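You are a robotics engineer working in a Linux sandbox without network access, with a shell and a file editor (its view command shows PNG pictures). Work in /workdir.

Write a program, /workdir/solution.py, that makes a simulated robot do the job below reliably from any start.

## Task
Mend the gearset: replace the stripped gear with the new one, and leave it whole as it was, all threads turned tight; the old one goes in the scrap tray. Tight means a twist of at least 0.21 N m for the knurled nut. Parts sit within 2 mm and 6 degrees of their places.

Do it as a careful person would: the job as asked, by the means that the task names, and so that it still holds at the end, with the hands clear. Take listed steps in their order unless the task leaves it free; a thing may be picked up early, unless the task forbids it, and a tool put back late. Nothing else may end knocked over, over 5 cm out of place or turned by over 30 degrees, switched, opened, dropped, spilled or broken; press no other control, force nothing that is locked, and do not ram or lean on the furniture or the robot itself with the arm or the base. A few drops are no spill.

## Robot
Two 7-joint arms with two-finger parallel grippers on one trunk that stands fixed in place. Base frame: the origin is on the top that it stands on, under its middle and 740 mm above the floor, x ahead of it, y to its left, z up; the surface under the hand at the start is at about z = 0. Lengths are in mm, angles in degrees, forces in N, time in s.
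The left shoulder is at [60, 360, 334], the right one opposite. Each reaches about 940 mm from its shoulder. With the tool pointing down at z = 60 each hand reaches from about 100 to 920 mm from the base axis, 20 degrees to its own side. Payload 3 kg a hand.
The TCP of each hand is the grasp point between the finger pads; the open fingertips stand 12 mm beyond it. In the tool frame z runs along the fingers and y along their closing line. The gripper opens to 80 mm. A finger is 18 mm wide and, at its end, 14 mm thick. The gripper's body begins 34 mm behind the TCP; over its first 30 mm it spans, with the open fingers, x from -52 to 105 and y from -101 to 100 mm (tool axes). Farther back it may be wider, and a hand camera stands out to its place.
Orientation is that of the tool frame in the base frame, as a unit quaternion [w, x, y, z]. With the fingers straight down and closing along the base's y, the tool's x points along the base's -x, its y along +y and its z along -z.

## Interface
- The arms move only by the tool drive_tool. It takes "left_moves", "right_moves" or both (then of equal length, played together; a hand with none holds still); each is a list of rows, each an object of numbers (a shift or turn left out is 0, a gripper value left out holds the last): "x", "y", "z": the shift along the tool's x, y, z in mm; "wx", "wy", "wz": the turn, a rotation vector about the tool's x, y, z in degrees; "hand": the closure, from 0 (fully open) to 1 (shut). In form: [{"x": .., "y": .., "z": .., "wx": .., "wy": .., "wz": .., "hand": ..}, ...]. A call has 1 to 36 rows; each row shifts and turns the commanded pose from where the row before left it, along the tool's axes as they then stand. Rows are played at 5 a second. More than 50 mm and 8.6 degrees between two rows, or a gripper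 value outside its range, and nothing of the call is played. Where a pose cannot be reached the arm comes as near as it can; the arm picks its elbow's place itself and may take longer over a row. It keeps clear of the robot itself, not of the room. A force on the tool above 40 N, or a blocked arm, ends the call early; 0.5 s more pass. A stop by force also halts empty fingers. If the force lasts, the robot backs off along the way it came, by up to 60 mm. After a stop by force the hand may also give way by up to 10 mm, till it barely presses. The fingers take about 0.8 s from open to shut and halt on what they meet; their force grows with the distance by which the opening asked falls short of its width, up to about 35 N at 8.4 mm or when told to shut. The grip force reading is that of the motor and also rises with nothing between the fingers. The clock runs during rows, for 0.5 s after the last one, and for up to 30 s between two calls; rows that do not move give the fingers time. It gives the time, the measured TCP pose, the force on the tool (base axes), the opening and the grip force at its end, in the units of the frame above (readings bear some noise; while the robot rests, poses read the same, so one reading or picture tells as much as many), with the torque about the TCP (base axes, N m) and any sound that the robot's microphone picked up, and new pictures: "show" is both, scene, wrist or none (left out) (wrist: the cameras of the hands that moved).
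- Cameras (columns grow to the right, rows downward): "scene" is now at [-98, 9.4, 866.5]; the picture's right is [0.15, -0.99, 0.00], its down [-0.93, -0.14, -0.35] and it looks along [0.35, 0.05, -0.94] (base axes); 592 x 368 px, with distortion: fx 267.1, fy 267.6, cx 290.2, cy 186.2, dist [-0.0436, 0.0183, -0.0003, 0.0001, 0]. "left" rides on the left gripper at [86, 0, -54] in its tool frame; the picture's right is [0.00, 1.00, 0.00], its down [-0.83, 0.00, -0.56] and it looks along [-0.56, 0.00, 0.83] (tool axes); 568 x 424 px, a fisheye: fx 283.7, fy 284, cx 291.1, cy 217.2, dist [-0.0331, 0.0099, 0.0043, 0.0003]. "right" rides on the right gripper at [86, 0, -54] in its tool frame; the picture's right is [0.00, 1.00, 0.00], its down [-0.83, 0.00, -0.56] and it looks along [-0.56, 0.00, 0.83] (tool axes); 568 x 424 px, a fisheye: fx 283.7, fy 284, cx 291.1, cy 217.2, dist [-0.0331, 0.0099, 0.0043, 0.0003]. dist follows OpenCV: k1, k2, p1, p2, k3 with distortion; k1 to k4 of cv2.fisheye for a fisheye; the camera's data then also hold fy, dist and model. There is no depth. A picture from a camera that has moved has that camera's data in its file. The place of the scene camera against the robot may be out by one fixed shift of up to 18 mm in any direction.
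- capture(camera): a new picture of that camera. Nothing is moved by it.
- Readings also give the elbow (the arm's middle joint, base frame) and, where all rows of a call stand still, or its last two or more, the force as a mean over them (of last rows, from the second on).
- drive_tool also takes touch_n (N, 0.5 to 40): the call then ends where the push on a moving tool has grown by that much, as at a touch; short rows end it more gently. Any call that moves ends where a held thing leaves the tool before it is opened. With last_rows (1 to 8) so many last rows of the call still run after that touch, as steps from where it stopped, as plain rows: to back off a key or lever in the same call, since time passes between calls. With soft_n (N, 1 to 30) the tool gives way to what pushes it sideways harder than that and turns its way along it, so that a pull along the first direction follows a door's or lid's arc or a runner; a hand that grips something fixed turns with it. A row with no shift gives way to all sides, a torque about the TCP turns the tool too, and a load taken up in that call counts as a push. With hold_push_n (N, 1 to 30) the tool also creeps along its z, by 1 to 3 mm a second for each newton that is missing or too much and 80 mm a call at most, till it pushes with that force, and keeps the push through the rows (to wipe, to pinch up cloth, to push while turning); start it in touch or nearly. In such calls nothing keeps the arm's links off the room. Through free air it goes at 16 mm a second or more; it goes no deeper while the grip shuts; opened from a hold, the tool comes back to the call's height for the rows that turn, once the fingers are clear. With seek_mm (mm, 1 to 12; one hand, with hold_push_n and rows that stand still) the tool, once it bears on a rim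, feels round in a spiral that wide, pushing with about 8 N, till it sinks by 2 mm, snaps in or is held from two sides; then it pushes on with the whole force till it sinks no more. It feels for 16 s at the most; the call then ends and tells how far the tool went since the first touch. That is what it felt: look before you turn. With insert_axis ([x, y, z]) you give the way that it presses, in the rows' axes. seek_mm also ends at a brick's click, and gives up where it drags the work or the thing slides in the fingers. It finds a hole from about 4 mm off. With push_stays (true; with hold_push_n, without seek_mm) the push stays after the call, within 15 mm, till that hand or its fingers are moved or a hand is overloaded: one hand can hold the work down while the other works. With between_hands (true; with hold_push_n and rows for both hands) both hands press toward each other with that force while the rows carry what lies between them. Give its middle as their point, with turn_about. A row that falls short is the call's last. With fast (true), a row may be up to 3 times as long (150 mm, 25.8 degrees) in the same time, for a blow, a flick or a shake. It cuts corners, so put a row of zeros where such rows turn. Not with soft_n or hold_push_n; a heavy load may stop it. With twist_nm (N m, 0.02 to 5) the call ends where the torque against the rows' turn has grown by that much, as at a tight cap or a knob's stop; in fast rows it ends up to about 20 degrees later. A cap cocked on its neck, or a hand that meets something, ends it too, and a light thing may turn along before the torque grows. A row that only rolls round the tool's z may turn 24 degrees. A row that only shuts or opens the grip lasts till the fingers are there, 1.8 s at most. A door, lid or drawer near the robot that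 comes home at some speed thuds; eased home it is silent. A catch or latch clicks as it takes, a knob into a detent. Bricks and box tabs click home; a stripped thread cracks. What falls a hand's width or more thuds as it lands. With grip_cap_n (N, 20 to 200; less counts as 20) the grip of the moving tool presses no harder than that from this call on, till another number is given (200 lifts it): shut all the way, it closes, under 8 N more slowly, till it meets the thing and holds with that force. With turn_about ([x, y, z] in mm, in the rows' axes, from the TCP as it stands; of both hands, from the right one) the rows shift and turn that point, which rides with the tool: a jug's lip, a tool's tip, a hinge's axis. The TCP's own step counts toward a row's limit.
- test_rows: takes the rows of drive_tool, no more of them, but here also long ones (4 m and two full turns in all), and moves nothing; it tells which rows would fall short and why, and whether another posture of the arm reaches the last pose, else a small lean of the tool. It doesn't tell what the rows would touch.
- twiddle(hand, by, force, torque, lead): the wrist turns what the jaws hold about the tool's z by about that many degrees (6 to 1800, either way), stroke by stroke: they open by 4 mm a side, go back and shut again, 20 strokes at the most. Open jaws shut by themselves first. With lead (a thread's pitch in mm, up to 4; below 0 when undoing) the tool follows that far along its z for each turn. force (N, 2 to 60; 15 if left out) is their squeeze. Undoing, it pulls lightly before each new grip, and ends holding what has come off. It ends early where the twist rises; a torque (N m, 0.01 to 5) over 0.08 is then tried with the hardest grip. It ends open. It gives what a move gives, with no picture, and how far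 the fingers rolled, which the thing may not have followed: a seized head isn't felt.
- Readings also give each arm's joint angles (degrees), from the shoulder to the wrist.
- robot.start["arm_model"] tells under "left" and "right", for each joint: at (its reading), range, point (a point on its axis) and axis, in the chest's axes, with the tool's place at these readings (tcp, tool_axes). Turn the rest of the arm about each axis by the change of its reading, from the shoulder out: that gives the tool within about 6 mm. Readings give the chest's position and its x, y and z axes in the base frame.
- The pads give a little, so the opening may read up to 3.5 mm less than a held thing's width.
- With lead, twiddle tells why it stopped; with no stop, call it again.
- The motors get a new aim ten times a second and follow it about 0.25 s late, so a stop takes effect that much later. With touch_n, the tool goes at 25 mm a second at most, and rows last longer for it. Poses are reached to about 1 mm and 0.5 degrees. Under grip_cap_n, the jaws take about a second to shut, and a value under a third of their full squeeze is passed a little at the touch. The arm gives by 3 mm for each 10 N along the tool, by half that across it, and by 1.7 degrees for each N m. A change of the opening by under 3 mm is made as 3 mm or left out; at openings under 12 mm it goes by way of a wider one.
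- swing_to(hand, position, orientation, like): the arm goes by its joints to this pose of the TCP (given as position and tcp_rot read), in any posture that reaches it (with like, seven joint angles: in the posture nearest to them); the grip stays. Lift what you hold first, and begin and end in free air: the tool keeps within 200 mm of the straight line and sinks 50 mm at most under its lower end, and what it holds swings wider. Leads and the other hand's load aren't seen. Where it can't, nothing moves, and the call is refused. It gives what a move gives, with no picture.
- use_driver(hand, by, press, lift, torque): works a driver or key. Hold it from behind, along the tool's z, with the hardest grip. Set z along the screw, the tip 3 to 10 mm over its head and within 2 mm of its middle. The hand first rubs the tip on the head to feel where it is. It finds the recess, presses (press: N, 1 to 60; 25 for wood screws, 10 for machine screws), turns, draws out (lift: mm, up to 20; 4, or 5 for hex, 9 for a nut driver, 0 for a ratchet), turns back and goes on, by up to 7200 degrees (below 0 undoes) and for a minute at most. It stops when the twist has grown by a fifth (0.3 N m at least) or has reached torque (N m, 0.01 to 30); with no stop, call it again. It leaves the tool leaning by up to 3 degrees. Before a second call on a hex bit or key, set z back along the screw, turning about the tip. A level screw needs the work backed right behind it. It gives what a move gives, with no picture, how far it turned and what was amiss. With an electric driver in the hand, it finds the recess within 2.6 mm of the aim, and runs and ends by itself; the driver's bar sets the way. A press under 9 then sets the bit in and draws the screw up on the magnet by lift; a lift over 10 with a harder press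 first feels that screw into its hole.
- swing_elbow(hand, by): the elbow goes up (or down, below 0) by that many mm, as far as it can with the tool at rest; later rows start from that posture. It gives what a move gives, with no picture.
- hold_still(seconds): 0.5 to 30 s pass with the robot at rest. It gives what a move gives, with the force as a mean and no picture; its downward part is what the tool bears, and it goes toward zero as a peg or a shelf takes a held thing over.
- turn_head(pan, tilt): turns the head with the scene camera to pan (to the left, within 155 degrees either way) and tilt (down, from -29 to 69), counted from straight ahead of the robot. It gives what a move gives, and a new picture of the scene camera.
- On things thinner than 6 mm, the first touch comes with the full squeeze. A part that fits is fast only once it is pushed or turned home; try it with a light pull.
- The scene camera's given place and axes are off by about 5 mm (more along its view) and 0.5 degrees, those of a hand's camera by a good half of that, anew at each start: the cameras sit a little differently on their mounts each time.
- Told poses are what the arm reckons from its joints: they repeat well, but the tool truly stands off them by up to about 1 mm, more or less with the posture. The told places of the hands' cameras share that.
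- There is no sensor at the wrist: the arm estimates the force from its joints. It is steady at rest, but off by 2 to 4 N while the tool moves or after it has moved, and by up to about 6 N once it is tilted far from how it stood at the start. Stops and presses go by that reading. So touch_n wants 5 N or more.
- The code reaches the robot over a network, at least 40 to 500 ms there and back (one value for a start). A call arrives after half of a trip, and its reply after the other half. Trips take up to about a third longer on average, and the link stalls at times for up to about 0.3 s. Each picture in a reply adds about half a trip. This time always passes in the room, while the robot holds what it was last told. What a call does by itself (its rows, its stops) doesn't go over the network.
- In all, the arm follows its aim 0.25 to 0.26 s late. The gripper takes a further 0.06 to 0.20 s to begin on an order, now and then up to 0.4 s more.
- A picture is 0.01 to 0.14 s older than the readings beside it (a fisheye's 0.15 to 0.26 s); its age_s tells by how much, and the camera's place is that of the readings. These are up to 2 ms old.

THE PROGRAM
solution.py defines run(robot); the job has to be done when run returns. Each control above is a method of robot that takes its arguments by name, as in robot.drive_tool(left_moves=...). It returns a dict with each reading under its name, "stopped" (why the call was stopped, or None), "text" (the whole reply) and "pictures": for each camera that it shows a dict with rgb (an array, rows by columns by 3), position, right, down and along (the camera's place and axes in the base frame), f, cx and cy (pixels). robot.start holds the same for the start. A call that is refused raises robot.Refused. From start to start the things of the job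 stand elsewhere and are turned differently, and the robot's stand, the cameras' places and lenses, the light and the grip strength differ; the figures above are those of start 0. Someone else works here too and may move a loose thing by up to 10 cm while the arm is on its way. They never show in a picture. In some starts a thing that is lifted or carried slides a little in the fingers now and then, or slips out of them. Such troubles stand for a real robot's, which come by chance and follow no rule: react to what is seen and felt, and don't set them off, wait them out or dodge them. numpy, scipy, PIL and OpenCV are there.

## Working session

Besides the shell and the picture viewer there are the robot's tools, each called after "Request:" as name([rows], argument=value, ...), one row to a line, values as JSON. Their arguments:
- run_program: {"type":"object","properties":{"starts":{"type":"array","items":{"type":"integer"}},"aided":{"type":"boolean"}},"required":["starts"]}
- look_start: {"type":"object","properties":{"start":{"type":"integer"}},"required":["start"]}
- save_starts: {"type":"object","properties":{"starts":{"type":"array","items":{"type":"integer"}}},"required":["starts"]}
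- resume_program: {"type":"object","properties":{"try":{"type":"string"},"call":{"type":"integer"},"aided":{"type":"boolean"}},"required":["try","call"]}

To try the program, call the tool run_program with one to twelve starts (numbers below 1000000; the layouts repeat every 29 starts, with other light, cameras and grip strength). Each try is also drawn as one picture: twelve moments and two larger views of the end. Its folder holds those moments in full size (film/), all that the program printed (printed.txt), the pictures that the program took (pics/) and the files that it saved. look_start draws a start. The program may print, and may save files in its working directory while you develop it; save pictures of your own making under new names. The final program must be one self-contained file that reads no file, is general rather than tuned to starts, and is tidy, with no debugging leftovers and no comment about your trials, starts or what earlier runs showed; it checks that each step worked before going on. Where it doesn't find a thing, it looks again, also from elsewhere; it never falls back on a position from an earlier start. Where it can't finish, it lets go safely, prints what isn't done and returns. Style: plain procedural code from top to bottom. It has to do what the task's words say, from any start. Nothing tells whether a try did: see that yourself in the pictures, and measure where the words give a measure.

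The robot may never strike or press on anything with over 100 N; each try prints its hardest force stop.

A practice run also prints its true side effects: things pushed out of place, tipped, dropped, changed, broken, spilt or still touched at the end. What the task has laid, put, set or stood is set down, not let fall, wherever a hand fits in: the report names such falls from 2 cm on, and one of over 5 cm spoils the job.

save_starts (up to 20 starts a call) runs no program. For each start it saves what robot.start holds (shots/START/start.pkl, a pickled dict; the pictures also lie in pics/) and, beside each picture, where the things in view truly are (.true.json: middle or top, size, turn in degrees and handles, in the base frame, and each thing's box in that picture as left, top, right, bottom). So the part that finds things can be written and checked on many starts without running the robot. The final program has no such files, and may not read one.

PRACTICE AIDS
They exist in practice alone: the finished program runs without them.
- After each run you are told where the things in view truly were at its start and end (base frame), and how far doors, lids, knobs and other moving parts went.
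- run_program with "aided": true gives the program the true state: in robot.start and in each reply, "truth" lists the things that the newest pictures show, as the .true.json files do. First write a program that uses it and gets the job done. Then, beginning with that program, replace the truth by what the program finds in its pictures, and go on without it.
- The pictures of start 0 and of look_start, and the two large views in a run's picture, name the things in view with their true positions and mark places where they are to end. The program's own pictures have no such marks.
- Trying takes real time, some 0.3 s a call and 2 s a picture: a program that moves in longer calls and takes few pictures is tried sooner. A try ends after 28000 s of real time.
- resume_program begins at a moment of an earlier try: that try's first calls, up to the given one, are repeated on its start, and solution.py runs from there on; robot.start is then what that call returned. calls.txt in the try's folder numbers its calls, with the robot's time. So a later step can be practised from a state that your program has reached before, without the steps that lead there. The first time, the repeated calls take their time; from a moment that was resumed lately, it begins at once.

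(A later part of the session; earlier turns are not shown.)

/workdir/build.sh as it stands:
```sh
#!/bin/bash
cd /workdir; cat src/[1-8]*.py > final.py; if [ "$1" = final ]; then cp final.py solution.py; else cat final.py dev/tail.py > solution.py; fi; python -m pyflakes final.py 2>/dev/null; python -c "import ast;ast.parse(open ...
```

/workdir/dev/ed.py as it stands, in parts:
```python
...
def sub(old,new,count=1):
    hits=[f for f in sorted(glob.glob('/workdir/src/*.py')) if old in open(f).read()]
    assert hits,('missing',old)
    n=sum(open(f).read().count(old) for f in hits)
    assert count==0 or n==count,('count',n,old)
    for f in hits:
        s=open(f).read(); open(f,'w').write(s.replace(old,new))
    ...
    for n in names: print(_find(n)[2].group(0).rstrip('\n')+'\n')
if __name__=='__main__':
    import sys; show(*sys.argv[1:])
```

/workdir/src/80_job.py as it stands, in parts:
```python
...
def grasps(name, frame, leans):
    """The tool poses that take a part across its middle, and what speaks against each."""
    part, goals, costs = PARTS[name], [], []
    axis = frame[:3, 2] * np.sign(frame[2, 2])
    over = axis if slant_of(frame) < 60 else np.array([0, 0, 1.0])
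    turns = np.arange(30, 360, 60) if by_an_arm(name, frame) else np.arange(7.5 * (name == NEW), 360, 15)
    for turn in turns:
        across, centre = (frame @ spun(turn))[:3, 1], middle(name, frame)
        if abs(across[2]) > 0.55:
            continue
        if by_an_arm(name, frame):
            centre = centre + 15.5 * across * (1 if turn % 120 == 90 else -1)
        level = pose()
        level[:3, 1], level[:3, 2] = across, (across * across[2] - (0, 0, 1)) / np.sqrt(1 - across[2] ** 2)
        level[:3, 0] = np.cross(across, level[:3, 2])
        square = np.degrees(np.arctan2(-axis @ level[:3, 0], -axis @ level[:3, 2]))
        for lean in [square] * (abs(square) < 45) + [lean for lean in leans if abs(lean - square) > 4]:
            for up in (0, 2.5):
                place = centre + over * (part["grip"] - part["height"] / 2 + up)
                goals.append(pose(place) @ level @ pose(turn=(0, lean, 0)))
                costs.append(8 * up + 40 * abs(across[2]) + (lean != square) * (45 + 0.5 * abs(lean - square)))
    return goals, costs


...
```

```bash
cd /workdir && cat src/70_survey.py src/40_find.py
```

```text
# ---------------------------------------------------------------- getting to know the bench

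def survey(job, stations):
    """Pictures of the bench by both hands from high up; a station is x, the distance from the middle, yaw and lean."""
    shots = []
    for hand, side in zip(HANDS, (1, -1)):
        for x, aside, yaw, lean in [*stations, REST]:
            goal = downward((x, side * aside, 400), yaw, lean)
            if job.room is None:
                swing(job, hand, posture(job.arms[hand], goal), goal)
            else:
                travel(job, hand, obstacles(job), posture(job.arms[hand], goal), goal)
            shots.append(look(job, hand))
    return shots


def levelled(frame):
    return pose((frame[0, 3], frame[1, 3], 0), (0, 0, yaw_of(frame)))


def calibrate(job, hand):
    """Find how the camera really sits on the hand, from pictures of the gearset from three sides."""
    shots, sightings = [], []
    for distance in (200, 170, 170, 200, 230):
        shot = look_at(job, [hand], carried(job.poses[MOTOR], np.array([0, 0, 85]))[0], distance, shots)
        if shot is not None:
            match, frame = sight_gearset(job, [shot], levelled(job.poses[MOTOR])[:3, 3], 130)
            if match > GEARSET_MATCH:
                if apart(frame, job.poses[MOTOR]) > 25:
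                    shots, sightings = [], []
                move_gearset(job, levelled(frame))
                shots.append(shot)
                sightings.append(frame)
        if len(shots) == 3:
            break
    else:
        raise GiveUp("the gearset could not be seen from close by")
    rates = np.vstack([np.hstack([np.eye(3)[:, :2], -shot.camera[:3, :3]]) for shot in shots] + [0.1 * np.eye(5)[2:]])
    first = np.linalg.lstsq(rates, np.concatenate([frame[:3, 3] for frame in sightings] + [np.zeros(3)]), rcond=None)[0]
    job.mounts[hand] = job.mounts[hand] @ pose(first[2:])
    base = pose((*first[:2], 0), (0, 0, yaw_of(sightings[-1])))

    def place(x, shot):
        return shot.camera @ inverse(pose(x[:3], x[3:6])) @ inverse(shot.camera) @ nudged(base, [*x[6:9], 0, 0, x[9]])

    x = fit(gearset_shape(job), remount(job, shots), place, (2, 2, 2, 0.3, 0.3, 0.3, 2, 2, 0.5, 1), (4, 3, 2, 1.5, 1.5))
    job.mounts[hand] = job.mounts[hand] @ pose(x[:3], x[3:6])
    move_gearset(job, nudged(base, [*x[6:8], 0, 0, 0, x[9]]))
    return remount(job, shots)


def prepare(robot):
    job = SimpleNamespace(robot=robot, now=robot.start, poses={MOTOR: pose()}, hints={}, held={}, room=None,
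                          pin=0, phase=0.0, tight=False, arms={hand: make_arm(robot.start, hand) for hand in HANDS})
    job.aim = {hand: tool_of(job, hand) for hand in HANDS}
    job.mounts = {hand: MOUNT for hand in HANDS}
    job.rest = {hand: posture(job.arms[hand], downward((REST[0], side * REST[1], 400), *REST[2:]))
                for hand, side in zip(HANDS, (1, -1))}
    for name in (NUT, SLEEVE, RETAINER, OLD):
        job.poses[name] = seat_of(job, name)
    return job


def explore(job):
    """Look over the bench, find the gearset, the tray and the new gear, and calibrate both cameras."""
    shots = []
    swing(job, "right", job.rest["right"], tool_at(job.arms["right"], job.rest["right"]))
    for stations in SURVEYS:
        shots += survey(job, stations)
        match, frame = sight_gearset(job, shots, BENCH, 500)
        if match > 0.1:
            break
    else:
        raise GiveUp("the gearset was not found")
    move_gearset(job, levelled(frame))
    job.worker = max(HANDS, key=lambda hand: np.linalg.norm(job.arms[hand].point[0] - frame[:3, 3]))
    map_room(job, shots)
    calibrate(job, other_hand(job.worker))
    close = calibrate(job, job.worker)
    job.pin = worn_pin(job, close)
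    job.poses[OLD] = seat_of(job, OLD)
    remount(job, shots)
    match, frame = sight_tray(job, shots, BENCH, 500)
    if match > TRAY_MATCH:
        job.poses[TRAY] = frame
    for spot in likely_spots(job, NEW, shots)[:1]:
        job.poses[NEW] = pose(spot)
    map_room(job, shots + close)


def register(job, shot, others=()):
    """Measure the gearset afresh in this picture."""
    body, expected = gearset_shape(job), levelled(job.poses[MOTOR])
    frame = fit_pose(body, [shot], expected, (2, 2, 1.5, 0.1, 0.1, 0.5), (4, 3, 2, 1.5, 1.5), others)
    if match_of(body, [shot], frame, others) > GEARSET_MATCH:
        move_gearset(job, frame)
        return
    match, frame = sight_gearset(job, [shot], expected[:3, 3], 140)
    if match > GEARSET_MATCH:
        move_gearset(job, levelled(frame))
    raise Setback("the gearset is not where it was")


def tooth_phase(job, shot, others=()):
    """By how much the two sound gears are turned from having a tooth point at the shaft."""
    phases = np.arange(-7.5, 7.5, 0.5)
    flanks = shape([teeth(14)], [], {})
    marks = [sum(edge_match(flanks, [shot], job.poses[MOTOR] @ pose((*pin, 65), (0, 0, phase)), others)
                 for k, pin in enumerate(PINS) if k != job.pin) for phase in phases]
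    return float(np.angle(np.sum(marks * np.exp(2j * np.pi * phases / 15)), deg=True) / 24)


def is_on_peg(job, name):
    x, y, z = middle(name, inverse(seat_of(job, name)) @ job.poses[name])
    return np.hypot(x, y) < 3 and z > 0 and slant_of(job.poses[name]) < 8


def observe(job, name, shot):
    """Measure a part afresh in this picture, where it was or near by; notes it as lost if it is not there."""
    known = job.poses[name]
    if is_on_peg(job, name):
        register(job, shot)
        match, frame = sight_on_peg(job, name, [shot])
    elif slant_of(known) < 1:
        match, frame = sight_flat(job, name, [shot], known, 24)
    else:
        match, frame = best_fit(SHAPES[name], [shot], [known], (1, 1, 0.7, 2, 2, 2), solids_of(job, name))
    if match < PART_MATCH:
        lose(job, name, known)
        raise Setback(f"the {name} is not where it was")
    job.poses[name] = frame


def likely_spots(job, name, shots):
    """Places on the bench at which pictures from afar show the thing's colour, the likeliest first."""
    if name == TRAY:
        return [sight_tray(job, shots, BENCH, 500)[1][:3, 3]]
    frames = by_place(colour_search(SHAPES[name], shots, attitudes(name, [0]), BENCH, 600, 4), 12, 1)
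    return [frame[:3, 3] for frame in frames
            if is_possible(job, name, frame) and heights_at(job.room, frame[:3, 3]) < 70]


def inspect(job, name, spot):
    """Look at a place closely from two sides; says whether the thing was found near it."""
    shots = []
    for _ in range(2):
        shot = look_at(job, HANDS, spot, 200, shots)
        shots += [] if shot is None else [shot]
    if not shots:
        return False
    match, frame = sight_tray(job, shots, spot, 130) if name == TRAY else sight_fallen(job, name, shots, spot, 130)
    found = match > (TRAY_MATCH if name == TRAY else FOUND_MATCH) and np.linalg.norm((frame[:3, 3] - spot)[:2]) < 70
    if found:
        job.poses[name] = frame
        unmap(job, name)
    elif match > 0.1 and np.linalg.norm((frame[:3, 3] - spot)[:2]) >= 70:
        job.hints[name] = frame[:3, 3]
    return found


def search(job, name):
    """Find a thing: near where it was last, on the gearset, then all over the bench."""
    for _ in range(2):
        if name in job.hints and inspect(job, name, job.hints.pop(name)):
            return
    for stations in SURVEYS:
        spots = likely_spots(job, name, survey(job, stations))[:3]
        if name != TRAY:
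            spots.insert(1, job.poses[MOTOR][:3, 3] + (0, 0, 60))
        for spot in spots:
            if inspect(job, name, spot) or name in job.hints and inspect(job, name, job.hints.pop(name)):
                return
    raise GiveUp(f"the {name} was not found")


# ---------------------------------------------------------------- finding things

def middle(name, frame):
    return carried(frame, np.array([0, 0, PARTS[name]["height"] / 2]))[0]


def turned_over(name):
    return pose((0, 0, PARTS[name]["height"]), (180, 0, 0))


def slant_of(frame):
    """How far a part is from lying flat, on either face."""
    return min(tilt_of(frame), 180 - tilt_of(frame))


def laid_flat(name, frame, floor):
    """The pose that a part takes when it settles on a floor at this height."""
    flat = pose((*middle(name, frame)[:2], floor), (0, 0, yaw_of(frame)))
    return flat @ turned_over(name) if name in SIDED and frame[2, 2] < 0 else flat


def extent_of(body):
    return np.hypot(body.edges[:, 0], body.edges[:, 1]).max()


def colour_layer(shots, colour, places):
    """The share of a colour at a grid of places, as a mean over the pictures that show them."""
    total, views = 0, 0.1
    for shot in shots:
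        spots = project(shot, places)
        inside = in_picture(shot, spots)
        total = total + inside * sample(shot.colours[colour], spots)
        views = views + inside * (1 - sample(shot.hand_mask, spots))
    return (total / views).astype(np.float32)


def colour_search(body, shots, attitudes, centre, radius, step):
    """Poses near `centre`, a point on the support, at which the body's colours suit the pictures; the best first."""
    extent = extent_of(body)
    rim, size = int((1.3 * extent + 30) / step), 2 * int(radius / step) + 1
    across = (np.arange(size + 2 * rim) - size // 2 - rim) * step
    places = np.dstack(np.meshgrid(centre[0] + across, centre[1] + across, centre[2:], indexing="ij"))
    layers, found = {}, []
    for attitude in attitudes:
        groups = [(colour, carried(attitude, points), False) for colour, points in body.patches.items()]
        if body.halo:
            groups.append((body.halo, ring(1.3 * extent + 3, 4, 16)[:, :3], True))
        score = 1
        for colour, points, absent in groups:
            share = 0
            for i, j, level in np.round(points / (step, step, 5)).astype(int) + (rim, rim, 0):
                if (colour, level) not in layers:
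                    layers[colour, level] = colour_layer(shots, colour, places + (0, 0, 5 * level))
                share = share + layers[colour, level][i:i + size, j:j + size] / len(points)
            score = score * (0.25 + (1 - share if absent else share))
        tops = np.argwhere(score == ndimage.maximum_filter(score, int(extent / step) + 2))
        for i, j in tops[np.argsort(-score[tuple(tops.T)])[:12]]:
            found.append((score[i, j], pose(places[i + rim, j + rim]) @ attitude))
    return [frame for _, frame in sorted(found, key=lambda entry: -entry[0])]


def by_place(frames, places, each):
    """Of ranked poses, the first few at each of the first few distinct places."""
    groups = []
    for frame in frames:
        near = [group for group in groups if apart(group[0], frame) < 35]
        if near:
            near[0].append(frame)
        elif len(groups) < places:
            groups.append([frame])
    return [frame for group in groups for frame in group[:each]]


def match_of(body, shots, frame, others=()):
    return edge_match(body, shots, frame, others) * colour_match(body, shots, frame, others)


def best_fit(body, shots, guesses, spread, others=()):
    """Fit each guess by its edges; gives the best match and its pose."""
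    frames = [fit_pose(body, shots, guess, spread, (6, 4, 3, 2, 1.5), others) for guess in guesses]
    matches = [match_of(body, shots, frame, others) for frame in frames]
    return (max(matches), frames[np.argmax(matches)]) if frames else (0.0, None)


def seat_of(job, name):
    """Where the part belongs in the gearset."""
    x, y = PINS[job.pin] if name in (OLD, NEW) else (0, 0)
    return job.poses[MOTOR] @ pose((x, y, PARTS[name]["seat"]))


def is_seated(job, name):
    if name not in job.poses or tilt_of(job.poses[name]) > 5:
        return False
    offset = (inverse(seat_of(job, name)) @ job.poses[name])[:3, 3]
    return np.hypot(offset[0], offset[1]) < 2 and abs(offset[2]) < 1.8


def gearset_shape(job, without=None):
    """The motor with its two sound gears and the parts that are in their seats."""
    placed = [(SHAPES[MOTOR], pose())]
    placed += [(SHAPES[NEW], pose((*pin, 65), (0, 0, job.phase))) for k, pin in enumerate(PINS) if k != job.pin]
    placed += [(SHAPES[name], inverse(job.poses[MOTOR]) @ seat_of(job, name))
               for name in PARTS if name != without and is_seated(job, name)]
    return combined(placed)


def solids_of(job, without=None):
    """The solids of the gearset and the tray in the base frame."""
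    solids = [moved_solid(job.poses[MOTOR], solid) for solid in gearset_shape(job, without).solids]
    if TRAY in job.poses and without != TRAY:
        solids += [moved_solid(job.poses[TRAY], solid) for solid in SHAPES[TRAY].solids]
    return solids


def move_gearset(job, frame):
    """Take a new pose for the gearset, and the seated parts along with it."""
    for name in [name for name in PARTS if is_seated(job, name)]:
        job.poses[name] = frame @ inverse(job.poses[MOTOR]) @ job.poses[name]
    job.poses[MOTOR] = frame


def sight_gearset(job, shots, centre, radius):
    """The match and pose of the gearset, sought anywhere near `centre`."""
    body = gearset_shape(job)
    guesses = colour_search(body, shots, [spun(yaw) for yaw in range(0, 360, 6)], centre, radius, 4)
    return best_fit(body, shots, by_place(guesses, 1, 2), (5, 5, 4, 0.2, 0.2, 4))


def worn_pin(job, shots):
    """The number of the pin whose gear is not white."""
    return int(np.argmin([colour_match(SHAPES[NEW], shots, job.poses[MOTOR] @ pose((*pin, 65))) for pin in PINS]))


def sight_tray(job, shots, centre, radius, others=()):
    guesses = colour_search(SHAPES[TRAY], shots, [spun(yaw) for yaw in range(0, 180, 6)], centre, radius, 4)
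    return best_fit(SHAPES[TRAY], shots, by_place(guesses, 2, 2), (5, 5, 1, 0.1, 0.1, 4),
                    solids_of(job, TRAY) + list(others))


def attitudes(name, tilts):
    """The ways in which a part may lie at these tilts, as poses over the origin of its support."""
    found = []
    for tilt in tilts:
        for heading in range(0, 360, 30) if tilt % 180 else (0,):
            for spin in range(0, 120, 10) if name == RETAINER else (0,):
                frame = spun(heading) @ pose(turn=(tilt, 0, 0)) @ spun(spin)
                depth = carried(frame, SHAPES[name].edges[:, :3])[:, 2].min()
                found.append(pose(-np.array([*middle(name, frame)[:2], depth])) @ frame)
    return found


def fit_part(name, shots, guesses, spread, others):
    """Like best_fit, with a second pass for the turn about the part's own axis."""
    match, frame = best_fit(SHAPES[name], shots, guesses, spread, others)
    if frame is None or not PARTS[name]["turn"]:
        return match, frame
    return best_fit(SHAPES[name], shots, [frame @ spun(a) for a in (-5, 0, 5)], np.divide(spread, 2), others)


def sight_flat(job, name, shots, frame, radius):
    """The match and pose of a part that lies flat near this pose, on the same face and floor."""
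    floor = middle(name, frame) - (0, 0, PARTS[name]["height"] / 2)
    guesses = colour_search(SHAPES[name], shots, attitudes(name, [0 if frame[2, 2] > 0 else 180]), floor, radius, 2)
    return fit_part(name, shots, [frame] + by_place(guesses, 2, 2), (4, 4, 0.5, 0.2, 0.2, 6), solids_of(job, name))


def sight_on_peg(job, name, shots):
    """The match and pose of a part that is on its shaft or pin, at whatever height and turn."""
    part, body, seat, others = PARTS[name], SHAPES[name], seat_of(job, name), solids_of(job, name)
    guesses = [seat @ pose((0, 0, up)) @ turn for turn in attitudes(name, (0, 180) if name in SIDED else (0,))
               for up in np.arange(0, min(part["peg"] - part["seat"], 18), 2)]
    guesses.sort(key=lambda guess: -edge_match(body, shots, guess, others, 1.5) * colour_match(body, shots, guess, others))
    return fit_part(name, shots, guesses[:3], (0.2, 0.2, 1.5, 0.7, 0.7, 4), others)


def sight_fallen(job, name, shots, centre, radius):
    """The match and pose of a part that may lie in any way near `centre`, on the bench or on the gearset."""
    body, others, motor = SHAPES[name], solids_of(job, name), job.poses[MOTOR][:3, 3]
    tilts = np.array((0, 20, 40) if name == RETAINER else (0, 20, 40, 65, 90))
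    lying = attitudes(name, sorted({*tilts, *(180 - tilts)}) if name in SIDED else tilts)
    guesses = by_place(colour_search(body, shots, lying, centre * (1, 1, 0), radius, 3), 3, 8)
    sightings = []
    if np.linalg.norm((centre - motor)[:2]) < radius:
        for level in (63, 80):
            guesses += by_place(colour_search(body, shots, lying, motor + (0, 0, level), 66, 3), 3, 5)
        sightings.append(sight_on_peg(job, name, shots))
    guesses = [guess for guess in guesses if is_possible(job, name, guess)]
    match, frame = fit_part(name, shots, guesses, (5, 5, 5, 12, 12, 12), others)
    if frame is not None and is_possible(job, name, frame):
        sightings.append((match - 0.03, frame))
        if slant_of(frame) < 12 and middle(name, frame)[2] < 12:
            sides = [frame, frame @ turned_over(name)] if name in SIDED else [frame]
            sightings += [sight_flat(job, name, shots, laid_flat(name, side, 0), 10) for side in sides]
    return max(sightings, key=lambda entry: entry[0], default=(0.0, None))


def is_possible(job, name, frame):
    """Whether a part can be there: not inside the gearset, in another part's place or in something tall."""
    centre = middle(name, frame)
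    others = [middle(other, job.poses[other]) for other in PARTS if other != name and other in job.poses]
    others += list(carried(job.poses[MOTOR], np.array([(*pin, 72) for k, pin in enumerate(PINS) if k != job.pin])))
    x, y, z = middle(name, inverse(job.poses[MOTOR]) @ frame)
    return (np.linalg.norm(others - centre, axis=1).min() > 10 and (np.hypot(x, y) > 55 or z > 60)
            and z > 0 and heights_at(job.room, centre) < 2 * TALL)
```

```bash
cd /workdir && cat src/30_fit.py src/50_plan.py; cat dev/tail.py dev/replay.py dev/t1.py dev/lg.sh
```

```text
def combined(placed):
    """One shape out of several (shape, frame) pairs; the frames only turn about z."""
    patches, drums = {}, []
    for body, frame in placed:
        drums += [(radius, low + frame[2, 3], high + frame[2, 3]) for radius, low, high in body.drums]
        for colour, points in body.patches.items():
            patches.setdefault(colour, []).append(carried(frame, points))
    return shape([moved_edges(frame, body.edges) for body, frame in placed],
                 [moved_solid(frame, solid) for body, frame in placed for solid in body.solids], patches, drums)


# ---------------------------------------------------------------- pictures

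def make_shot(picture, tool, mount, width):
    """A hand camera's picture with its pose, its slopes and colours, and what the hand hides of it."""
    smooth = cv2.GaussianBlur(picture["rgb"].astype(np.float32), (0, 0), 0.7)
    shot = SimpleNamespace(lens=picture, tool=tool, camera=tool @ mount, smooth=smooth,
                           slopes=[cv2.Sobel(smooth, cv2.CV_32F, dx, 1 - dx, ksize=1) / 2 for dx in (1, 0)],
                           blockers=[moved_solid(tool, solid) for solid in hand_solids(width)])
    v, u = np.mgrid[2:smooth.shape[0]:4, 2:smooth.shape[1]:4]
    u, v = (u - picture["cx"]) / picture["f"], (v - picture["cy"]) / picture["fy"]
    angle = np.hypot(u, v) * (1 + 0.025 * (u * u + v * v))
    rays = np.dstack([u * np.sinc(angle / np.pi), v * np.sinc(angle / np.pi), np.cos(angle)])
    behind = hidden(carried(shot.camera, 300 * rays.reshape(-1, 3)), shot.camera[:3, 3], shot.blockers)
    shot.hand_mask = cv2.resize(behind.reshape(u.shape).astype(np.float32), smooth.shape[1::-1])
    shot.colours = {colour: share * (1 - shot.hand_mask) for colour, share in colour_maps(shot).items()}
    return shot


def ramp(values, zero, one):
    return np.clip((values - zero) / (one - zero), 0, 1)


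def colour_maps(shot):
    """For each colour a picture from 0 to 1. Colours are measured against the bench's wood."""
    logs = np.log(shot.smooth + 2)
    tones = np.dstack([logs[..., 0] - logs[..., 1], logs[..., 2] - logs[..., 1], logs[..., 1]])
    spots = project(shot, np.mgrid[60:500:10, -450:450:10, 0:1].reshape(3, -1).T)
    bench = sample(tones, spots[None])[0][in_picture(shot, spots)]
    for some in (bench, tones[::4, ::4].reshape(-1, 3), np.tile((0.29, -0.38, 4.3), (99, 1))):
        wood = some[(np.abs(some[:, 0] - 0.3) < 0.17) & (np.abs(some[:, 1] + 0.42) < 0.25) & (some[:, 2] > 3.3)]
        if len(wood) > 50:
            break
    red, blue, light = np.moveaxis((tones - np.median(wood, 0)).astype(np.float32), 2, 0)
    green = -red - 0.42 * blue
    maps = {"wood": ramp(np.abs(green), 0.14, 0.08) * ramp(blue, 0.23, 0.15) * ramp(light, -1.4, -1.0),
            "brass": ramp(green, 0.07, 0.13) * ramp(blue, 0.2, 0.05),
            "red": ramp(red, 0.15, 0.35),
            "grey": ramp(blue, 0.12, 0.24) * ramp(red, 0, -0.12)}
    maps["white"] = maps["grey"] * ramp(light, -0.3, 0.1)
    maps["black"] = np.maximum(maps["grey"], ramp(light, -0.8, -1.2)) * ramp(light, 0.1, -0.4) * (1 - maps["red"])
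    return maps


def pixels(lens, points):
    """Project points, given in the camera's frame, through its fisheye lens."""
    x, y, z = np.moveaxis(points, -1, 0)
    off = np.hypot(x, y) + 1e-9
    angle = np.arctan2(off, z)
    scale = angle * np.polyval([*lens["dist"][::-1], 1], angle ** 2) / off
    return np.stack([lens["f"] * x * scale + lens["cx"], lens["fy"] * y * scale + lens["cy"]], -1)


def project(shot, points):
    return pixels(shot.lens, carried(inverse(shot.camera), points))


def in_picture(shot, spots):
    height, width = shot.smooth.shape[:2]
    u, v = spots[..., 0], spots[..., 1]
    inside = (u > 4) & (u < width - 5) & (v > 4) & (v < height - 5)
    return inside & (np.hypot(u - shot.lens["cx"], v - shot.lens["cy"]) < 1.02 * shot.lens["f"])


def sample(image, spots, how=cv2.INTER_LINEAR):
    """The image's values at an array (two axes and u, v) of pixel positions."""
    return cv2.remap(image, spots.astype(np.float32), None, how)


def hidden(points, eye, solids):
    """Which points the eye cannot see for the solids."""
    result = np.zeros(len(points), bool)
    for solid in solids:
        rate = (eye - points) @ solid[:, :3].T
        crossing = (solid[:, 3] - points @ solid[:, :3].T) / np.where(np.abs(rate) < 1e-9, 1e-9, rate)
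        result |= np.where(rate < 0, crossing, 0).max(1).clip(0) < np.where(rate < 0, 1, crossing).min(1).clip(None, 1)
    return result


def in_sight(shot, body, frame, points, others):
    """Which of the body's points the shot shows, with the body at this frame."""
    eye, world = shot.camera[:3, 3], carried(frame, points)
    seen = in_picture(shot, project(shot, world)) & ~hidden(points, carried(inverse(frame), eye)[0], body.solids)
    seen[seen] = ~hidden(world[seen], eye, shot.blockers + list(others))
    return seen


def edges_in_sight(shot, body, frame, others):
    eye = carried(inverse(frame), shot.camera[:3, 3])[0]
    edges = [body.edges]
    for radius, low, high in body.drums:
        aside = np.arccos(min(1, radius / max(np.hypot(eye[0], eye[1]), 1e-6)))
        for angle in np.arctan2(eye[1], eye[0]) + np.array([aside, -aside]):
            x, y = radius * np.cos(angle), radius * np.sin(angle)
            edges.append(line((x, y, low), (x, y, high), int((high - low) / 2)))
    edges = np.vstack(edges)
    return edges[in_sight(shot, body, frame, edges[:, :3], others)]


def find_edges(shot, edges, reach):
    """For edges in the camera's frame: the nearest clear edges of the picture, their normals and strengths."""
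    spots = pixels(shot.lens, edges[:, :3])
    normals = (pixels(shot.lens, edges[:, :3] + 0.1 * edges[:, 3:]) - spots)[:, ::-1] * (1, -1)
    normals /= np.linalg.norm(normals, axis=1, keepdims=True) + 1e-9
    steps = np.arange(-reach - 0.5, reach + 0.6, 0.5)
    probes = spots[:, None] + steps[:, None] * normals[:, None]
    du, dv = (sample(slope, probes, cv2.INTER_CUBIC) for slope in shot.slopes)
    nu, nv = normals[:, None, :1], normals[:, None, 1:]
    across, along = np.linalg.norm(du * nu + dv * nv, axis=2), np.linalg.norm(du * nv - dv * nu, axis=2)
    before, here, after = across[:, :-2], across[:, 1:-1], across[:, 2:]
    strength = np.where((here > before) & (here >= after), np.maximum(here - 0.7 * along[:, 1:-1], 0), 0)
    best = np.arange(len(edges)), (strength * np.exp(-1.4 * (steps[1:-1] / reach) ** 2)).argmax(1)
    peak = 0.25 * (before - after)[best] / np.minimum((before - 2 * here + after)[best], -1e-6)
    offset = steps[1:-1][best[1]] + peak.clip(-0.5, 0.5)
    return spots + offset[:, None] * normals, normals, np.minimum(strength[best] / 8, 1)


def fit(body, shots, place, spread, reaches, others=()):
    """The numbers x with which place(x, shot), the body's pose, lays its edges onto those of the pictures.

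    x is expected to be 0, give or take `spread`; edges are sought within each of `reaches` pixels in turn.
    """
    spread = np.array(spread, float)
    x = np.zeros(len(spread))
    for reach in reaches:
        errors, slopes, weights = [], [], []
        for shot in shots:
            edges = edges_in_sight(shot, body, place(x, shot), others)
            if len(edges) < 8:
                continue
            frames = inverse(shot.camera) @ [place(x + step, shot) for step in [0 * x, *np.diag(spread / 100)]]
            found, normals, strength = find_edges(shot, moved_edges(frames[0], edges), reach)
            misses = ((pixels(shot.lens, carried(frames, edges[:, :3])) - found) * normals).sum(2)
            errors.append(misses[0])
            slopes.append(100 * (misses[1:] - misses[0]).T)
            weights.append(strength)
        if not errors:
            break
        errors, slopes, weights = np.concatenate(errors), np.vstack(slopes), np.concatenate(weights)
        step = 0 * x
        for _ in range(6):
            trust = weights / (1 + ((errors + slopes @ step) / (0.3 * reach)) ** 2)
            step = -np.linalg.solve(slopes.T @ (slopes * trust[:, None]) + np.eye(len(x)),
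                                    slopes.T @ (trust * errors) + x / spread)
        x = x + step * spread
    return x


def fit_pose(body, shots, frame, spread, reaches, others=()):
    """Refine a pose; `spread` is for the shifts along and the turns about the base axes."""
    return nudged(frame, fit(body, shots, lambda x, shot: nudged(frame, x), spread, reaches, others))


def edge_match(body, shots, frame, others=(), slack=0.8):
    """From 0 to 1: how much of the body's edges the pictures show within `slack` pixels."""
    marks = [np.zeros(10)]
    for shot in shots:
        edges = edges_in_sight(shot, body, frame, others)
        if len(edges):
            edges = moved_edges(inverse(shot.camera) @ frame, edges)
            found, _, strength = find_edges(shot, edges, 2 * slack)
            miss = np.linalg.norm(found - pixels(shot.lens, edges[:, :3]), axis=1)
            marks.append(strength * np.exp(-0.5 * (miss / slack) ** 2))
    return np.concatenate(marks).mean()


def colour_match(body, shots, frame, others=()):
    """From 0 to 1: how well the body's patches have their colours in the pictures."""
    shares = []
    for colour, points in body.patches.items():
        marks = [np.zeros(1)]
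        for shot in shots:
            seen = points[in_sight(shot, body, frame, points, others)]
            if len(seen):
                marks.append(sample(shot.colours[colour], project(shot, carried(frame, seen))[None])[0])
        shares.append(np.concatenate(marks).mean())
    return np.mean(shares)


# ---------------------------------------------------------------- the map of heights

CELL = 2.5
GRID = np.dstack(np.meshgrid(np.arange(-100, 850, CELL), np.arange(-850, 850, CELL), indexing="ij"))
TALL = 300


def heights_at(heights, points):
    cells = np.round((points[..., :2] - GRID[0, 0]) / CELL).astype(int)
    found = heights[cells[..., 0].clip(0, len(heights) - 1), cells[..., 1].clip(0, heights.shape[1] - 1)]
    return np.where(cells[..., 0] < 0, np.where(found > TALL + 50, found, 0), found)


def widened(heights, by):
    size = 2 * int(round(by / CELL)) + 1
    return cv2.dilate(heights, cv2.getStructuringElement(cv2.MORPH_ELLIPSE, (size, size)))


def carve(shots):
    """How high things can stand at each place, given that the pictures see bare wood past them."""
    places = GRID[::2, ::2]
    heights = np.full(places.shape[:2], TALL, np.float32)
    for shot in shots:
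        bare = cv2.morphologyEx(shot.colours["wood"], cv2.MORPH_OPEN, np.ones((5, 5), np.uint8))
        for z in range(0, TALL, 10):
            spots = project(shot, np.dstack([places, np.full(heights.shape, z)]))
            heights[(sample(bare, spots) > 0.7) & in_picture(shot, spots) & (heights > z)] = z
    return heights.repeat(2, 0).repeat(2, 1)


def footprint(frame, half_x, half_y):
    local = (GRID - frame[:2, 3]) @ frame[:2, :2]
    return (np.abs(local[..., 0]) < half_x) & (np.abs(local[..., 1]) < half_y)


def map_room(job, shots):
    """Map the walls, the mast and all things that are no part of the job."""
    heights = carve(shots)
    bare = heights == 0
    heights = widened(cv2.morphologyEx(heights, cv2.MORPH_OPEN, np.ones((3, 3), np.uint8)), 5)
    heights[GRID[:, 0, 0] > GRID[bare.sum(1) > 20, 0, 0].max()] = 2000
    heights[:, GRID[0, :, 1] < GRID[0, bare.sum(0) > 20, 1].min()] = 2000
    heights[footprint(pose((-60, 0, 0)), 95, 25)] = 2000
    job.room = heights
    for name in job.poses:
        unmap(job, name)


def unmap(job, name):
    """Take a thing that is known by its shape out of the map of the room."""
    half_x, half_y = {MOTOR: (60, 80), TRAY: (65, 50)}.get(name, 2 * [extent_of(SHAPES[name])])
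    frame = job.poses[name] if name in (MOTOR, TRAY) else pose(middle(name, job.poses[name]))
    job.room[footprint(frame, half_x + 22, half_y + 22) & (job.room < (TALL if name == MOTOR else 110))] = 0
    job.room = cv2.morphologyEx(job.room, cv2.MORPH_OPEN, np.ones((5, 5), np.uint8))


def obstacles(job, without=None):
    """Maps of heights with the job's things in them: snug, roomy, and for the middle of an arm's link."""
    heights = job.room.copy()
    things = [(MOTOR, gearset_shape(job, without))] + [(name, SHAPES[name]) for name in job.poses if name not in
                                                       (MOTOR, without) and (name == TRAY or not is_seated(job, name))]
    for name, body in things:
        near = np.abs(GRID - job.poses[name][:2, 3]).max(2) < 110
        for solid in body.solids:
            solid = moved_solid(job.poses[name], solid)
            solid = solid[solid[:, 2] > -0.02]
            room = solid[:, 3] + np.where(solid[:, 2] < 0.5, 3, 0.5) - GRID[near] @ solid[:, :2].T
            heights[near] = np.maximum(heights[near], (room / solid[:, 2].clip(1e-3)).min(1).clip(0, 130))
    links = np.max([widened(heights, aside) + up for aside, up in ((55, 15), (45, 40), (30, 55))], 0)
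    return SimpleNamespace(snug=heights, roomy=widened(heights, 10), links=links)


# ---------------------------------------------------------------- planning for an arm

def make_arm(start, hand):
    """The arm's axes, its tool and the centres of balls that fill its links, in the model's posture."""
    model = start["arm_model"][hand]
    chest = pose(start["chest position"])
    chest[:3, :3] = np.transpose(start["chest axes"])
    tool = pose(model["tcp"])
    tool[:3, :3] = Rotation.from_matrix(np.transpose(model["tool_axes"])).as_matrix()
    tool, point = chest @ tool, carried(chest, np.array(model["point"], float))
    axis = np.array(model["axis"], float) @ chest[:3, :3].T
    balls = [(0, point[0] + side * axis[1]) for side in (-65, 65)] + [(1, (point[0] + point[2]) / 2)]
    balls += [(2, point[3] + side * axis[3]) for side in (-50, 50)]
    balls += [(3, point[3] + part * (point[4] - point[3])) for part in (0.3, 0.6)]
    balls += [(4, point[4] + side * axis[5]) for side in (-35, 35)]
    balls += [(6, carried(tool, np.array([0, 0, back]))[0]) for back in (-225, -160)]
    return SimpleNamespace(at=np.array(model["at"]), limits=np.array(model["range"]), point=point, axis=axis, tool=tool,
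                           links=[link for link, _ in balls], balls=np.array([ball for _, ball in balls]))


def link_moves(arm, joints):
    """For rows of joint angles: how each link has moved from the model's posture."""
    turns = Rotation.from_rotvec(((joints - arm.at)[..., None] * arm.axis).reshape(-1, 3), degrees=True)
    moves = np.tile(np.eye(4), (len(joints), 7, 1, 1))
    moves[..., :3, :3] = turns.as_matrix().reshape(-1, 7, 3, 3)
    moves[..., :3, 3] = arm.point - (moves[..., :3, :3] @ arm.point[..., None])[..., 0]
    for link in range(1, 7):
        moves[:, link] = moves[:, link - 1] @ moves[:, link]
    return moves


def tool_at(arm, joints):
    return link_moves(arm, joints[None])[0, 6] @ arm.tool


def balls_of(arm, moves):
    return carried(moves[:, arm.links], arm.balls[:, None])[:, :, 0]


def roll_sense(arm):
    """By how much the last joint's reading grows as the tool turns about its z."""
    return np.sign(arm.axis[6] @ arm.tool[:3, 2])


def rough_joints(arm, goals, twist=0):
    """Postures with the elbow up, and turned aside by `twist`, from which to solve for the goals."""
    towards = goals[:, :3, 3] - 200 * goals[:, :3, 2] - arm.point[0]
    joints = np.tile((0.0, 0, 0, 130, 0, 50, 0), (len(goals), 1))
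    joints[:, 0] = arm.axis[0, 2] * np.degrees(np.arctan2(towards[:, 1], towards[:, 0])) + twist
    joints[:, 2] = -twist
    offset = inverse(link_moves(arm, joints)[:, 6] @ arm.tool) @ goals
    joints[:, 6] = roll_sense(arm) * np.degrees(np.arctan2(offset[:, 1, 0], offset[:, 0, 0]))
    return joints


def posture(arm, goal):
    return solve(arm, goal[None], rough_joints(arm, goal[None]), 60)[0][0]


def solve(arm, goals, joints, rounds=30):
    """Joint angles near the given ones that bring the tool to the goals, and whether they do."""
    low, high = arm.limits.T + [[2.5], [-2.5]]
    for _ in range(rounds):
        moves = link_moves(arm, joints)
        tools = moves[:, 6] @ arm.tool
        error = np.hstack([goals[:, :3, 3] - tools[:, :3, 3],
                           4 * turn_of(goals[:, :3, :3] @ tools[:, :3, :3].transpose(0, 2, 1))])
        axes = (moves[..., :3, :3] @ arm.axis[..., None])[..., 0]
        levers = tools[:, None, :3, 3] - carried(moves, arm.point[:, None])[:, :, 0]
        rates = np.concatenate([np.radians(np.cross(axes, levers)), 4 * axes], 2)
        step = (rates @ np.linalg.solve(rates.transpose(0, 2, 1) @ rates + 0.1 * np.eye(6), error[..., None]))[..., 0]
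        joints = joints + step / np.maximum(1, np.abs(step[:, :6]).max(1, keepdims=True) / 15)
        joints[:, :6] = joints[:, :6].clip(low[:6], high[:6])
    joints[:, 6] = (joints[:, 6] - arm.limits[6].mean() + 180) % 360 - 180 + arm.limits[6].mean()
    return joints, (np.abs(error).max(1) < 1) & (joints[:, 6] > low[6]) & (joints[:, 6] < high[6])


def hand_points(width):
    """Points on the skin of the fingers, the gripper, its camera and the wrist, in the tool frame."""
    gap = width / 2
    half = [(x, gap + y, z) for x in (-9, 0, 9) for y, z in ((0, 12.7), (7, 12.7), (14, 12.7), (14, -6), (26, -25))]
    half += [(x, y, -34) for y in range(4, 103, 7) for x in (-17, -6, 6, 17)]
    half += [(x * (30 - y / 8), y, z) for y in range(4, 103, 14) for x in (-1, 1) for z in (-55, -100)]
    half += [(x, y, z) for y in (3, 10, 16) for x, z in ((-53, -82), (-53, -46), (-44, -46), (-35, -46), (-26, -46),
                                                         (111, -68), (102, -56), (94, -48), (85, -53), (76, -60))]
    half += [(x, 3, -56 - 0.4 * (110 - x)) for x in range(36, 76, 8)]
    half += [(x, y, z) for x, y in ((45, 10), (-45, 10), (25, 95), (-25, 95)) for z in (-115, -155)]
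    return np.vstack([half, np.multiply(half, (1, -1, 1))])


def clearance(heights, tools, points):
    """For each tool pose: by how much its lowest point is over the map."""
    places = carried(tools, points)
    return (places[..., 2] - heights_at(heights, places)).min(-1)


def arm_clearance(job, hand, maps, joints, points, other_joints):
    """For rows of joint angles: the least gap of the links to the room, the other arm and the own shoulder."""
    arm, other = job.arms[hand], job.arms[other_hand(hand)]
    moves, other_moves = link_moves(arm, joints), link_moves(other, other_joints[None])
    balls, skin = balls_of(arm, moves), carried(moves[:, 6] @ arm.tool, points[::7])
    other_palm = carried(other_moves[0, 6] @ other.tool, np.array([(0, 60, -50), (0, -60, -50), (60, 0, -50)]))
    fixed = np.vstack([balls_of(other, other_moves)[0], other_palm])
    fixed = np.concatenate([np.broadcast_to(fixed, (len(joints),) + fixed.shape), balls[:, :3]], 1)
    return np.min([(balls[:, 3:, 2] - heights_at(maps.links, balls[:, 3:])).min(1),
                   np.linalg.norm(balls[:, 5:, None] - fixed[:, None], axis=3).min((1, 2)) - 120,
                   np.linalg.norm(skin[:, :, None] - fixed[:, None], axis=3).min((1, 2)) - 65], 0)


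def strain(arm, joints):
    """How awkward rows of joint angles are."""
    room = np.minimum(joints - arm.limits[:, 0], arm.limits[:, 1] - joints)
    return 25 * (ramp(room, 20, 0) ** 2).sum(1) + 0.04 * np.abs(joints[:, [2, 4]]).sum(1)


def rank(job, hand, maps, goals, costs, lift, points):
    """The ways to come down by `lift` onto one of the goals, the best first: (cost, goal, joint angles above it)."""
    arm, goals, costs = job.arms[hand], np.array(goals), np.array(costs, float)
    order = np.argsort(costs)[:4000]
    goals, costs = goals[order], costs[order]
    costs += np.where(clearance(maps.snug, goals, points) < 0, np.inf, 0)
    costs += 1.5 * (-clearance(maps.roomy, goals, points)).clip(0, 15)
    order = np.argsort(costs)[:min(300, np.isfinite(costs).sum())].repeat(3)
    if not len(order):
        return []
    goals, costs = goals[order], costs[order]
    joints = rough_joints(arm, goals, np.resize((0, 45, -45), len(goals)))
    for share, rounds in ((0, 30), (0.5, 8), (1, 8)):
        before = joints
        joints, reached = solve(arm, raised(goals, share * lift), joints, rounds)
        gap = arm_clearance(job, hand, maps, joints, points, job.rest[other_hand(hand)])
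        reached &= (gap > -10) & (share == 0 or np.abs(joints - before).max(1) < 40)
        costs = costs + np.where(reached, strain(arm, joints) / 3 + 0.2 * (25 - gap).clip(0), np.inf)
    costs += 0.02 * np.abs(joints - joints_of(job, hand)).sum(1)
    return [(costs[k], goals[k], joints[k]) for k in np.argsort(costs) if np.isfinite(costs[k])]


def routes(job, hand, maps, joints, points):
    """Lists of postures by which the arm gets to these joint angles clear of all things, the shortest first."""
    arm, now = job.arms[hand], joints_of(job, hand)
    ends = np.array([now, joints])
    tools = link_moves(arm, ends)[:, 6] @ arm.tool
    options = [[joints]]
    for level in [*(tools[:, 2, 3].max() + np.array([0, 40, 90, 160])), 380]:
        lifted = np.array([raised(tool, max(0, level - tool[2, 3])) for tool in tools])
        vias, reached = solve(arm, lifted, ends)
        vias = [via for via, good, end in zip(vias, reached, ends) if good and 1 < np.abs(via - end).max() < 90]
        options += [vias + [joints], vias[:1] + [job.rest[hand]] + vias[1:] + [joints]]
    ranked = []
    for option in options:
        path = np.vstack([np.linspace(a, b, 2 + int(np.abs(b - a).max() / 1.5)) for a, b in zip([now] + option, option)])
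        along = link_moves(arm, path)[:, 6] @ arm.tool
        gap = np.minimum(clearance(maps.roomy, along, points) - 6,
                         arm_clearance(job, hand, maps, path, points, joints_of(job, other_hand(hand))) + 10)
        if gap.min() >= min(0, gap[0] - 1, gap[-1] - 1):
            ranked.append((len(path) + 8 * len(option), option))
    return [option for _, option in sorted(ranked, key=lambda entry: entry[0])]



# ======== development only: log and record
import pickle as _pk, time as _time, traceback as _tb, builtins as _bi
_LOG = open("log.txt", "w"); _REC = []; _T = {}; _SHORT = []
_NAMES = {"knurled nut": NUT, "spacer sleeve": SLEEVE, "retainer plate": RETAINER, "stripped gear": OLD, "new gear": NEW, "scrap tray": TRAY}
def _log(*a): _bi.print(*a, file=_LOG); _LOG.flush()
def print(*a):
    _log("##", *a); _SHORT.append(" ".join(map(str, a))[:90])
def _r(v, n=1): return np.round(np.asarray(v, float), n).tolist()
class _Robot:
    def __init__(self, robot): self._r = robot; self.start = robot.start; self.Refused = robot.Refused; self.n = 0
    def __getattr__(self, name):
        def call(**k):
            self.n += 1
            try: r = getattr(self._r, name)(**k)
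            except self._r.Refused as e:
                _REC.append((name, k, e.args)); _log(f"{self.n} {name} REFUSED {e}"[:300]); raise
            _REC.append((name, k, {a: ({c: dict(p, rgb=cv2.imencode('.png', p['rgb'])[1]) for c, p in b.items()} if a == 'pictures' else b) for a, b in r.items()}))
            for t in r.get("truth") or []:
                if t["name"] in _NAMES: _T[_NAMES[t["name"]]] = (t["centre"], t["yaw"], t["tilt"])
            held = ""
            if "job" in _T:
                for hh, (nm, fr) in _T["job"].held.items():
                    if nm in _T and hh + "_position" in r and any(_NAMES.get(t["name"]) == nm for t in r.get("truth") or []):
                        tl = tool_of(SimpleNamespace(now=r), hh); held += f" in={_r(carried(inverse(tl), np.array(_T[nm][0]))[0], 0)}/{_T[nm][2]}"
            h = k.get("hand") or ("left" if "left_moves" in k else "right")
            if name == "test_rows":
                if "fall short" in r["text"]: _log(f"{self.n} test_rows", r["text"][:300].replace("\n", " "))
            elif h + "_position" in r:
                extra = {a: b for a, b in k.items() if a not in ("hand", "left_moves", "right_moves", "position", "orientation", "like")}
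                off = f" like_off={np.abs(np.subtract(k['like'], r[h + '_joint angles'])).max():.0f}" if "like" in k else ""
                _log(f"{self.n} {name[:5]} {h[0]} t={r['time_s']:.0f} p={r[h + '_position']} w={r[h + '_gripper_width']} F={_r(r[h + '_contact_force'], 0)} j={[int(j) for j in r[h + '_joint angles']]}{off}{held} {extra or ''} {(r['stopped'] or '')[:160]}")
            return r
        return call
def _wrap(name, show):
    f = globals()[name]
    def g(*a, **k):
        out = f(*a, **k); _log("   >", name, show(out, *a)); return out
    globals()[name] = g
def _nm(body): return next((n for n, s in SHAPES.items() if s is body), "set")
def _ps(T): return None if T is None else f"{_r(T[:3, 3])} yaw {yaw_of(T):.1f} tilt {tilt_of(T):.1f}"
_wrap("best_fit", lambda o, body, *a: f"{_nm(body)} m={o[0]:.2f} {_ps(o[1])} true {_T.get(_nm(body))}")
_wrap("register", lambda o, job, shot, *a: f"{_ps(job.poses[MOTOR])} m={match_of(gearset_shape(job), [shot], job.poses[MOTOR], *a):.2f}")
_wrap("calibrate", lambda o, job, h: f"{h} {_r((inverse(MOUNT) @ job.mounts[h])[:3, 3])} {_r(turn_of(inverse(MOUNT) @ job.mounts[h]), 2)} {_ps(job.poses[MOTOR])}")
_wrap("measure_hold", lambda o, job, h, shot: f"{job.held[h][0]} m={match_of(SHAPES[job.held[h][0]], [shot], shot.tool @ job.held[h][1]):.2f} {_r(job.held[h][1][:3, 3])} axis {_r(np.degrees(job.held[h][1][:2, 2]))} world {_ps(shot.tool @ job.held[h][1])} true {_T.get(job.held[h][0])}")
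_wrap("tooth_phase", lambda o, *a: round(o, 1))
_wrap("rank", lambda o, job, h, maps, goals, *a: f"{h} {len(goals)}->{len(o)} " + (f"cost {o[0][0]:.0f} at {_r(o[0][1][:3, 3], 0)} j={_r(o[0][2], 0)}" if o else ""))
_wrap("prepare", lambda o, *a: _T.__setitem__("job", o))
_wrap("inspect", lambda o, job, name, spot: f"{name} at {_r(spot, 0)} {o} {_ps(job.poses.get(name))} true {_T.get(name)}")
_run = run
def run(robot):
    t0 = _time.process_time()
    try: _run(_Robot(robot))
    except Exception:
        _log(_tb.format_exc()); _SHORT.append("CRASH " + _tb.format_exc()[-300:])
    _pk.dump(dict(start=robot.start, calls=_REC), open("rec.pkl", "wb"))
    _bi.print(" | ".join(_SHORT)[-700:], f"cpu {_time.process_time() - t0:.0f}")
exec(open('/workdir/dev/off.py').read())
class End(Exception): pass
class Replay:
    class Refused(Exception): pass
    def __init__(self,d,stop=None):
        rec=pickle.load(open(f'/workdir/runs/{d}/rec.pkl','rb')); self.start=rec['start']; self.calls=rec['calls']; self.n=0; self.stop=stop
    def reply(self,n):
        name,k,r=self.calls[n-1]; r=dict(r)
        r['pictures']={c:dict(p,rgb=cv2.imdecode(p['rgb'],1)) for c,p in (r.get('pictures') or {}).items()}
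        return r
    def __getattr__(self,name):
        def call(**k):
            if self.n>=len(self.calls) or self.n==self.stop: raise End('end')
            nm,kk,r=self.calls[self.n]; self.n+=1
            if nm!=name: raise End(f'diverged at {self.n}: {nm} vs {name}')
            if isinstance(r,tuple): raise self.Refused(*r)
            return self.reply(self.n)
        return call
def replay(d,stop=None):
    R=Replay(d,stop); job=prepare(R)
    try: mend(job)
    except (End,GiveUp) as e: print('replay:',e,R.n)
    return job
def hmap(h,sc=1.5):
    im=cv2.applyColorMap((np.sqrt(np.clip(h,0,400)/400)*255).astype(np.uint8),cv2.COLORMAP_TURBO)[::-1,::-1]
    return cv2.resize(im,None,fx=sc,fy=sc,interpolation=cv2.INTER_NEAREST)
exec(open('/workdir/dev/replay.py').read())
t=time.time(); job=replay('013_start3',150); print(time.time()-t, {k:v[:3,3] for k,v in job.poses.items()})
#!/bin/bash
# lg.sh run pattern before after
grep -E -B${3:-3} -A${4:-3} "$2" /workdir/runs/$1/log.txt | sed -E 's/ j=\[[^]]*\]//; s/stopped in row ([0-9]+) \([a-z]+ hand\): the force on the tool changed.*/TOUCH r\1/; s/ like_off=[0-9]+//; s/, /,/g; s/\.0\b//g' | cut -c1-${5:-200}
```

```bash
cd /workdir && python - <<'E'
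exec(open('dev/ed.py').read().split("if __name__")[0])
sub("for lean in [square] * (abs(square) < 45) + [lean for lean in leans if abs(lean - square) > 4]:","for lean in ([square] if abs(square) < 45 else []) + [lean for lean in leans if abs(lean - square) > 4]:")
E
./build.sh && python dev/t1.py; cat dev/ed.py dev/off.py
```

```text
1662 final.py
Setback: something is in the way under the nut
replay: diverged at 139: drive_tool vs swing_to 139
24.075291633605957 {'motor': array([244.95, -39.71,  -0.15]), 'sleeve': array([245.  , -39.74,  94.85]), 'retainer': array([244.99, -39.73,  79.85]), 'stripped gear': array([208.98, -39.82,  64.87]), 'tray': array([184.9 , 133.36,  -2.17]), 'new gear': array([ 312. , -196. ,    0.2])}
import re,glob
def _find(name):
    for f in sorted(glob.glob('/workdir/src/*.py')):
        s=open(f).read(); m=re.search(r'^def %s\(.*?(?=^\S|\Z)'%name,s,re.S|re.M) if False else re.search(r'^def %s\(.*\n(?:(?:[ \t].*)?\n)*'%name,s+'\n',re.M)
        if m: return f,s,m
    raise KeyError(name)
def setfn(name,text):
    f,s,m=_find(name); rest=s[m.end():]
    open(f,'w').write(s[:m.start()]+(text.strip('\n')+('\n\n\n' if rest else '\n\n') if text.strip() else '')+rest)
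def after(name,text):
    f,s,m=_find(name); setfn(name,m.group(0).rstrip('\n')+'\n\n\n'+text.strip('\n'))
def sub(old,new,count=1):
    hits=[f for f in sorted(glob.glob('/workdir/src/*.py')) if old in open(f).read()]
    assert hits,('missing',old)
    n=sum(open(f).read().count(old) for f in hits)
    assert count==0 or n==count,('count',n,old)
    for f in hits:
        s=open(f).read(); open(f,'w').write(s.replace(old,new))
def show(*names):
    for n in names: print(_find(n)[2].group(0).rstrip('\n')+'\n')
if __name__=='__main__':
    import sys; show(*sys.argv[1:])
import pickle,glob,sys,json,time
for f in sorted(glob.glob('/workdir/src/[1-8]*.py')): exec(compile(open(f).read(),f,'exec'))
np.set_printoptions(suppress=True,precision=2,linewidth=160)
def tool_pq(p,q):
    T=np.eye(4); T[:3,:3]=Rotation.from_quat([*q[1:],q[0]]).as_matrix(); T[:3,3]=p; return T
def cam_of(pic):
    T=np.eye(4); R=np.stack([pic['right'],pic['down'],pic['along']],1); u,_,v=np.linalg.svd(R); T[:3,:3]=u@v; T[:3,3]=pic['position']; return T
def old_shot(s,mount=MOUNT,w=80):
    sh=make_shot(s['pic'],tool_pq(*s['pose']),mount,w); sh.hand=s['h']; return sh
def draw(shot,items,scale=2,others=(),box=None):
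    im=cv2.resize((255*(shot.lens['rgb']/255.)**.7).astype(np.uint8)[:,:,::-1],None,fx=scale,fy=scale,interpolation=cv2.INTER_CUBIC)
    for k,(body,T) in enumerate(items):
        e=edges_in_sight(shot,body,T,others)
        for u in project(shot,carried(T,e[:,:3])): cv2.circle(im,(int(((u[0]+.5)*scale-.5)*16),int(((u[1]+.5)*scale-.5)*16)),12,[(0,255,0),(255,0,255),(255,255,0)][k%3],-1,cv2.LINE_AA,4)
    if box: im=im[int(box[1]*scale):int(box[3]*scale),int(box[0]*scale):int(box[2]*scale)]
    return im
def sheet(ims,cols,out='/workdir/dev/a.png'):
    H=max(i.shape[0] for i in ims);W=max(i.shape[1] for i in ims); S=np.zeros((H*((len(ims)+cols-1)//cols),W*cols,3),np.uint8)
    for k,i in enumerate(ims): S[k//cols*H:k//cols*H+i.shape[0],k%cols*W:k%cols*W+i.shape[1]]=i if i.ndim==3 else i[...,None]
    cv2.imwrite(out,S)
```

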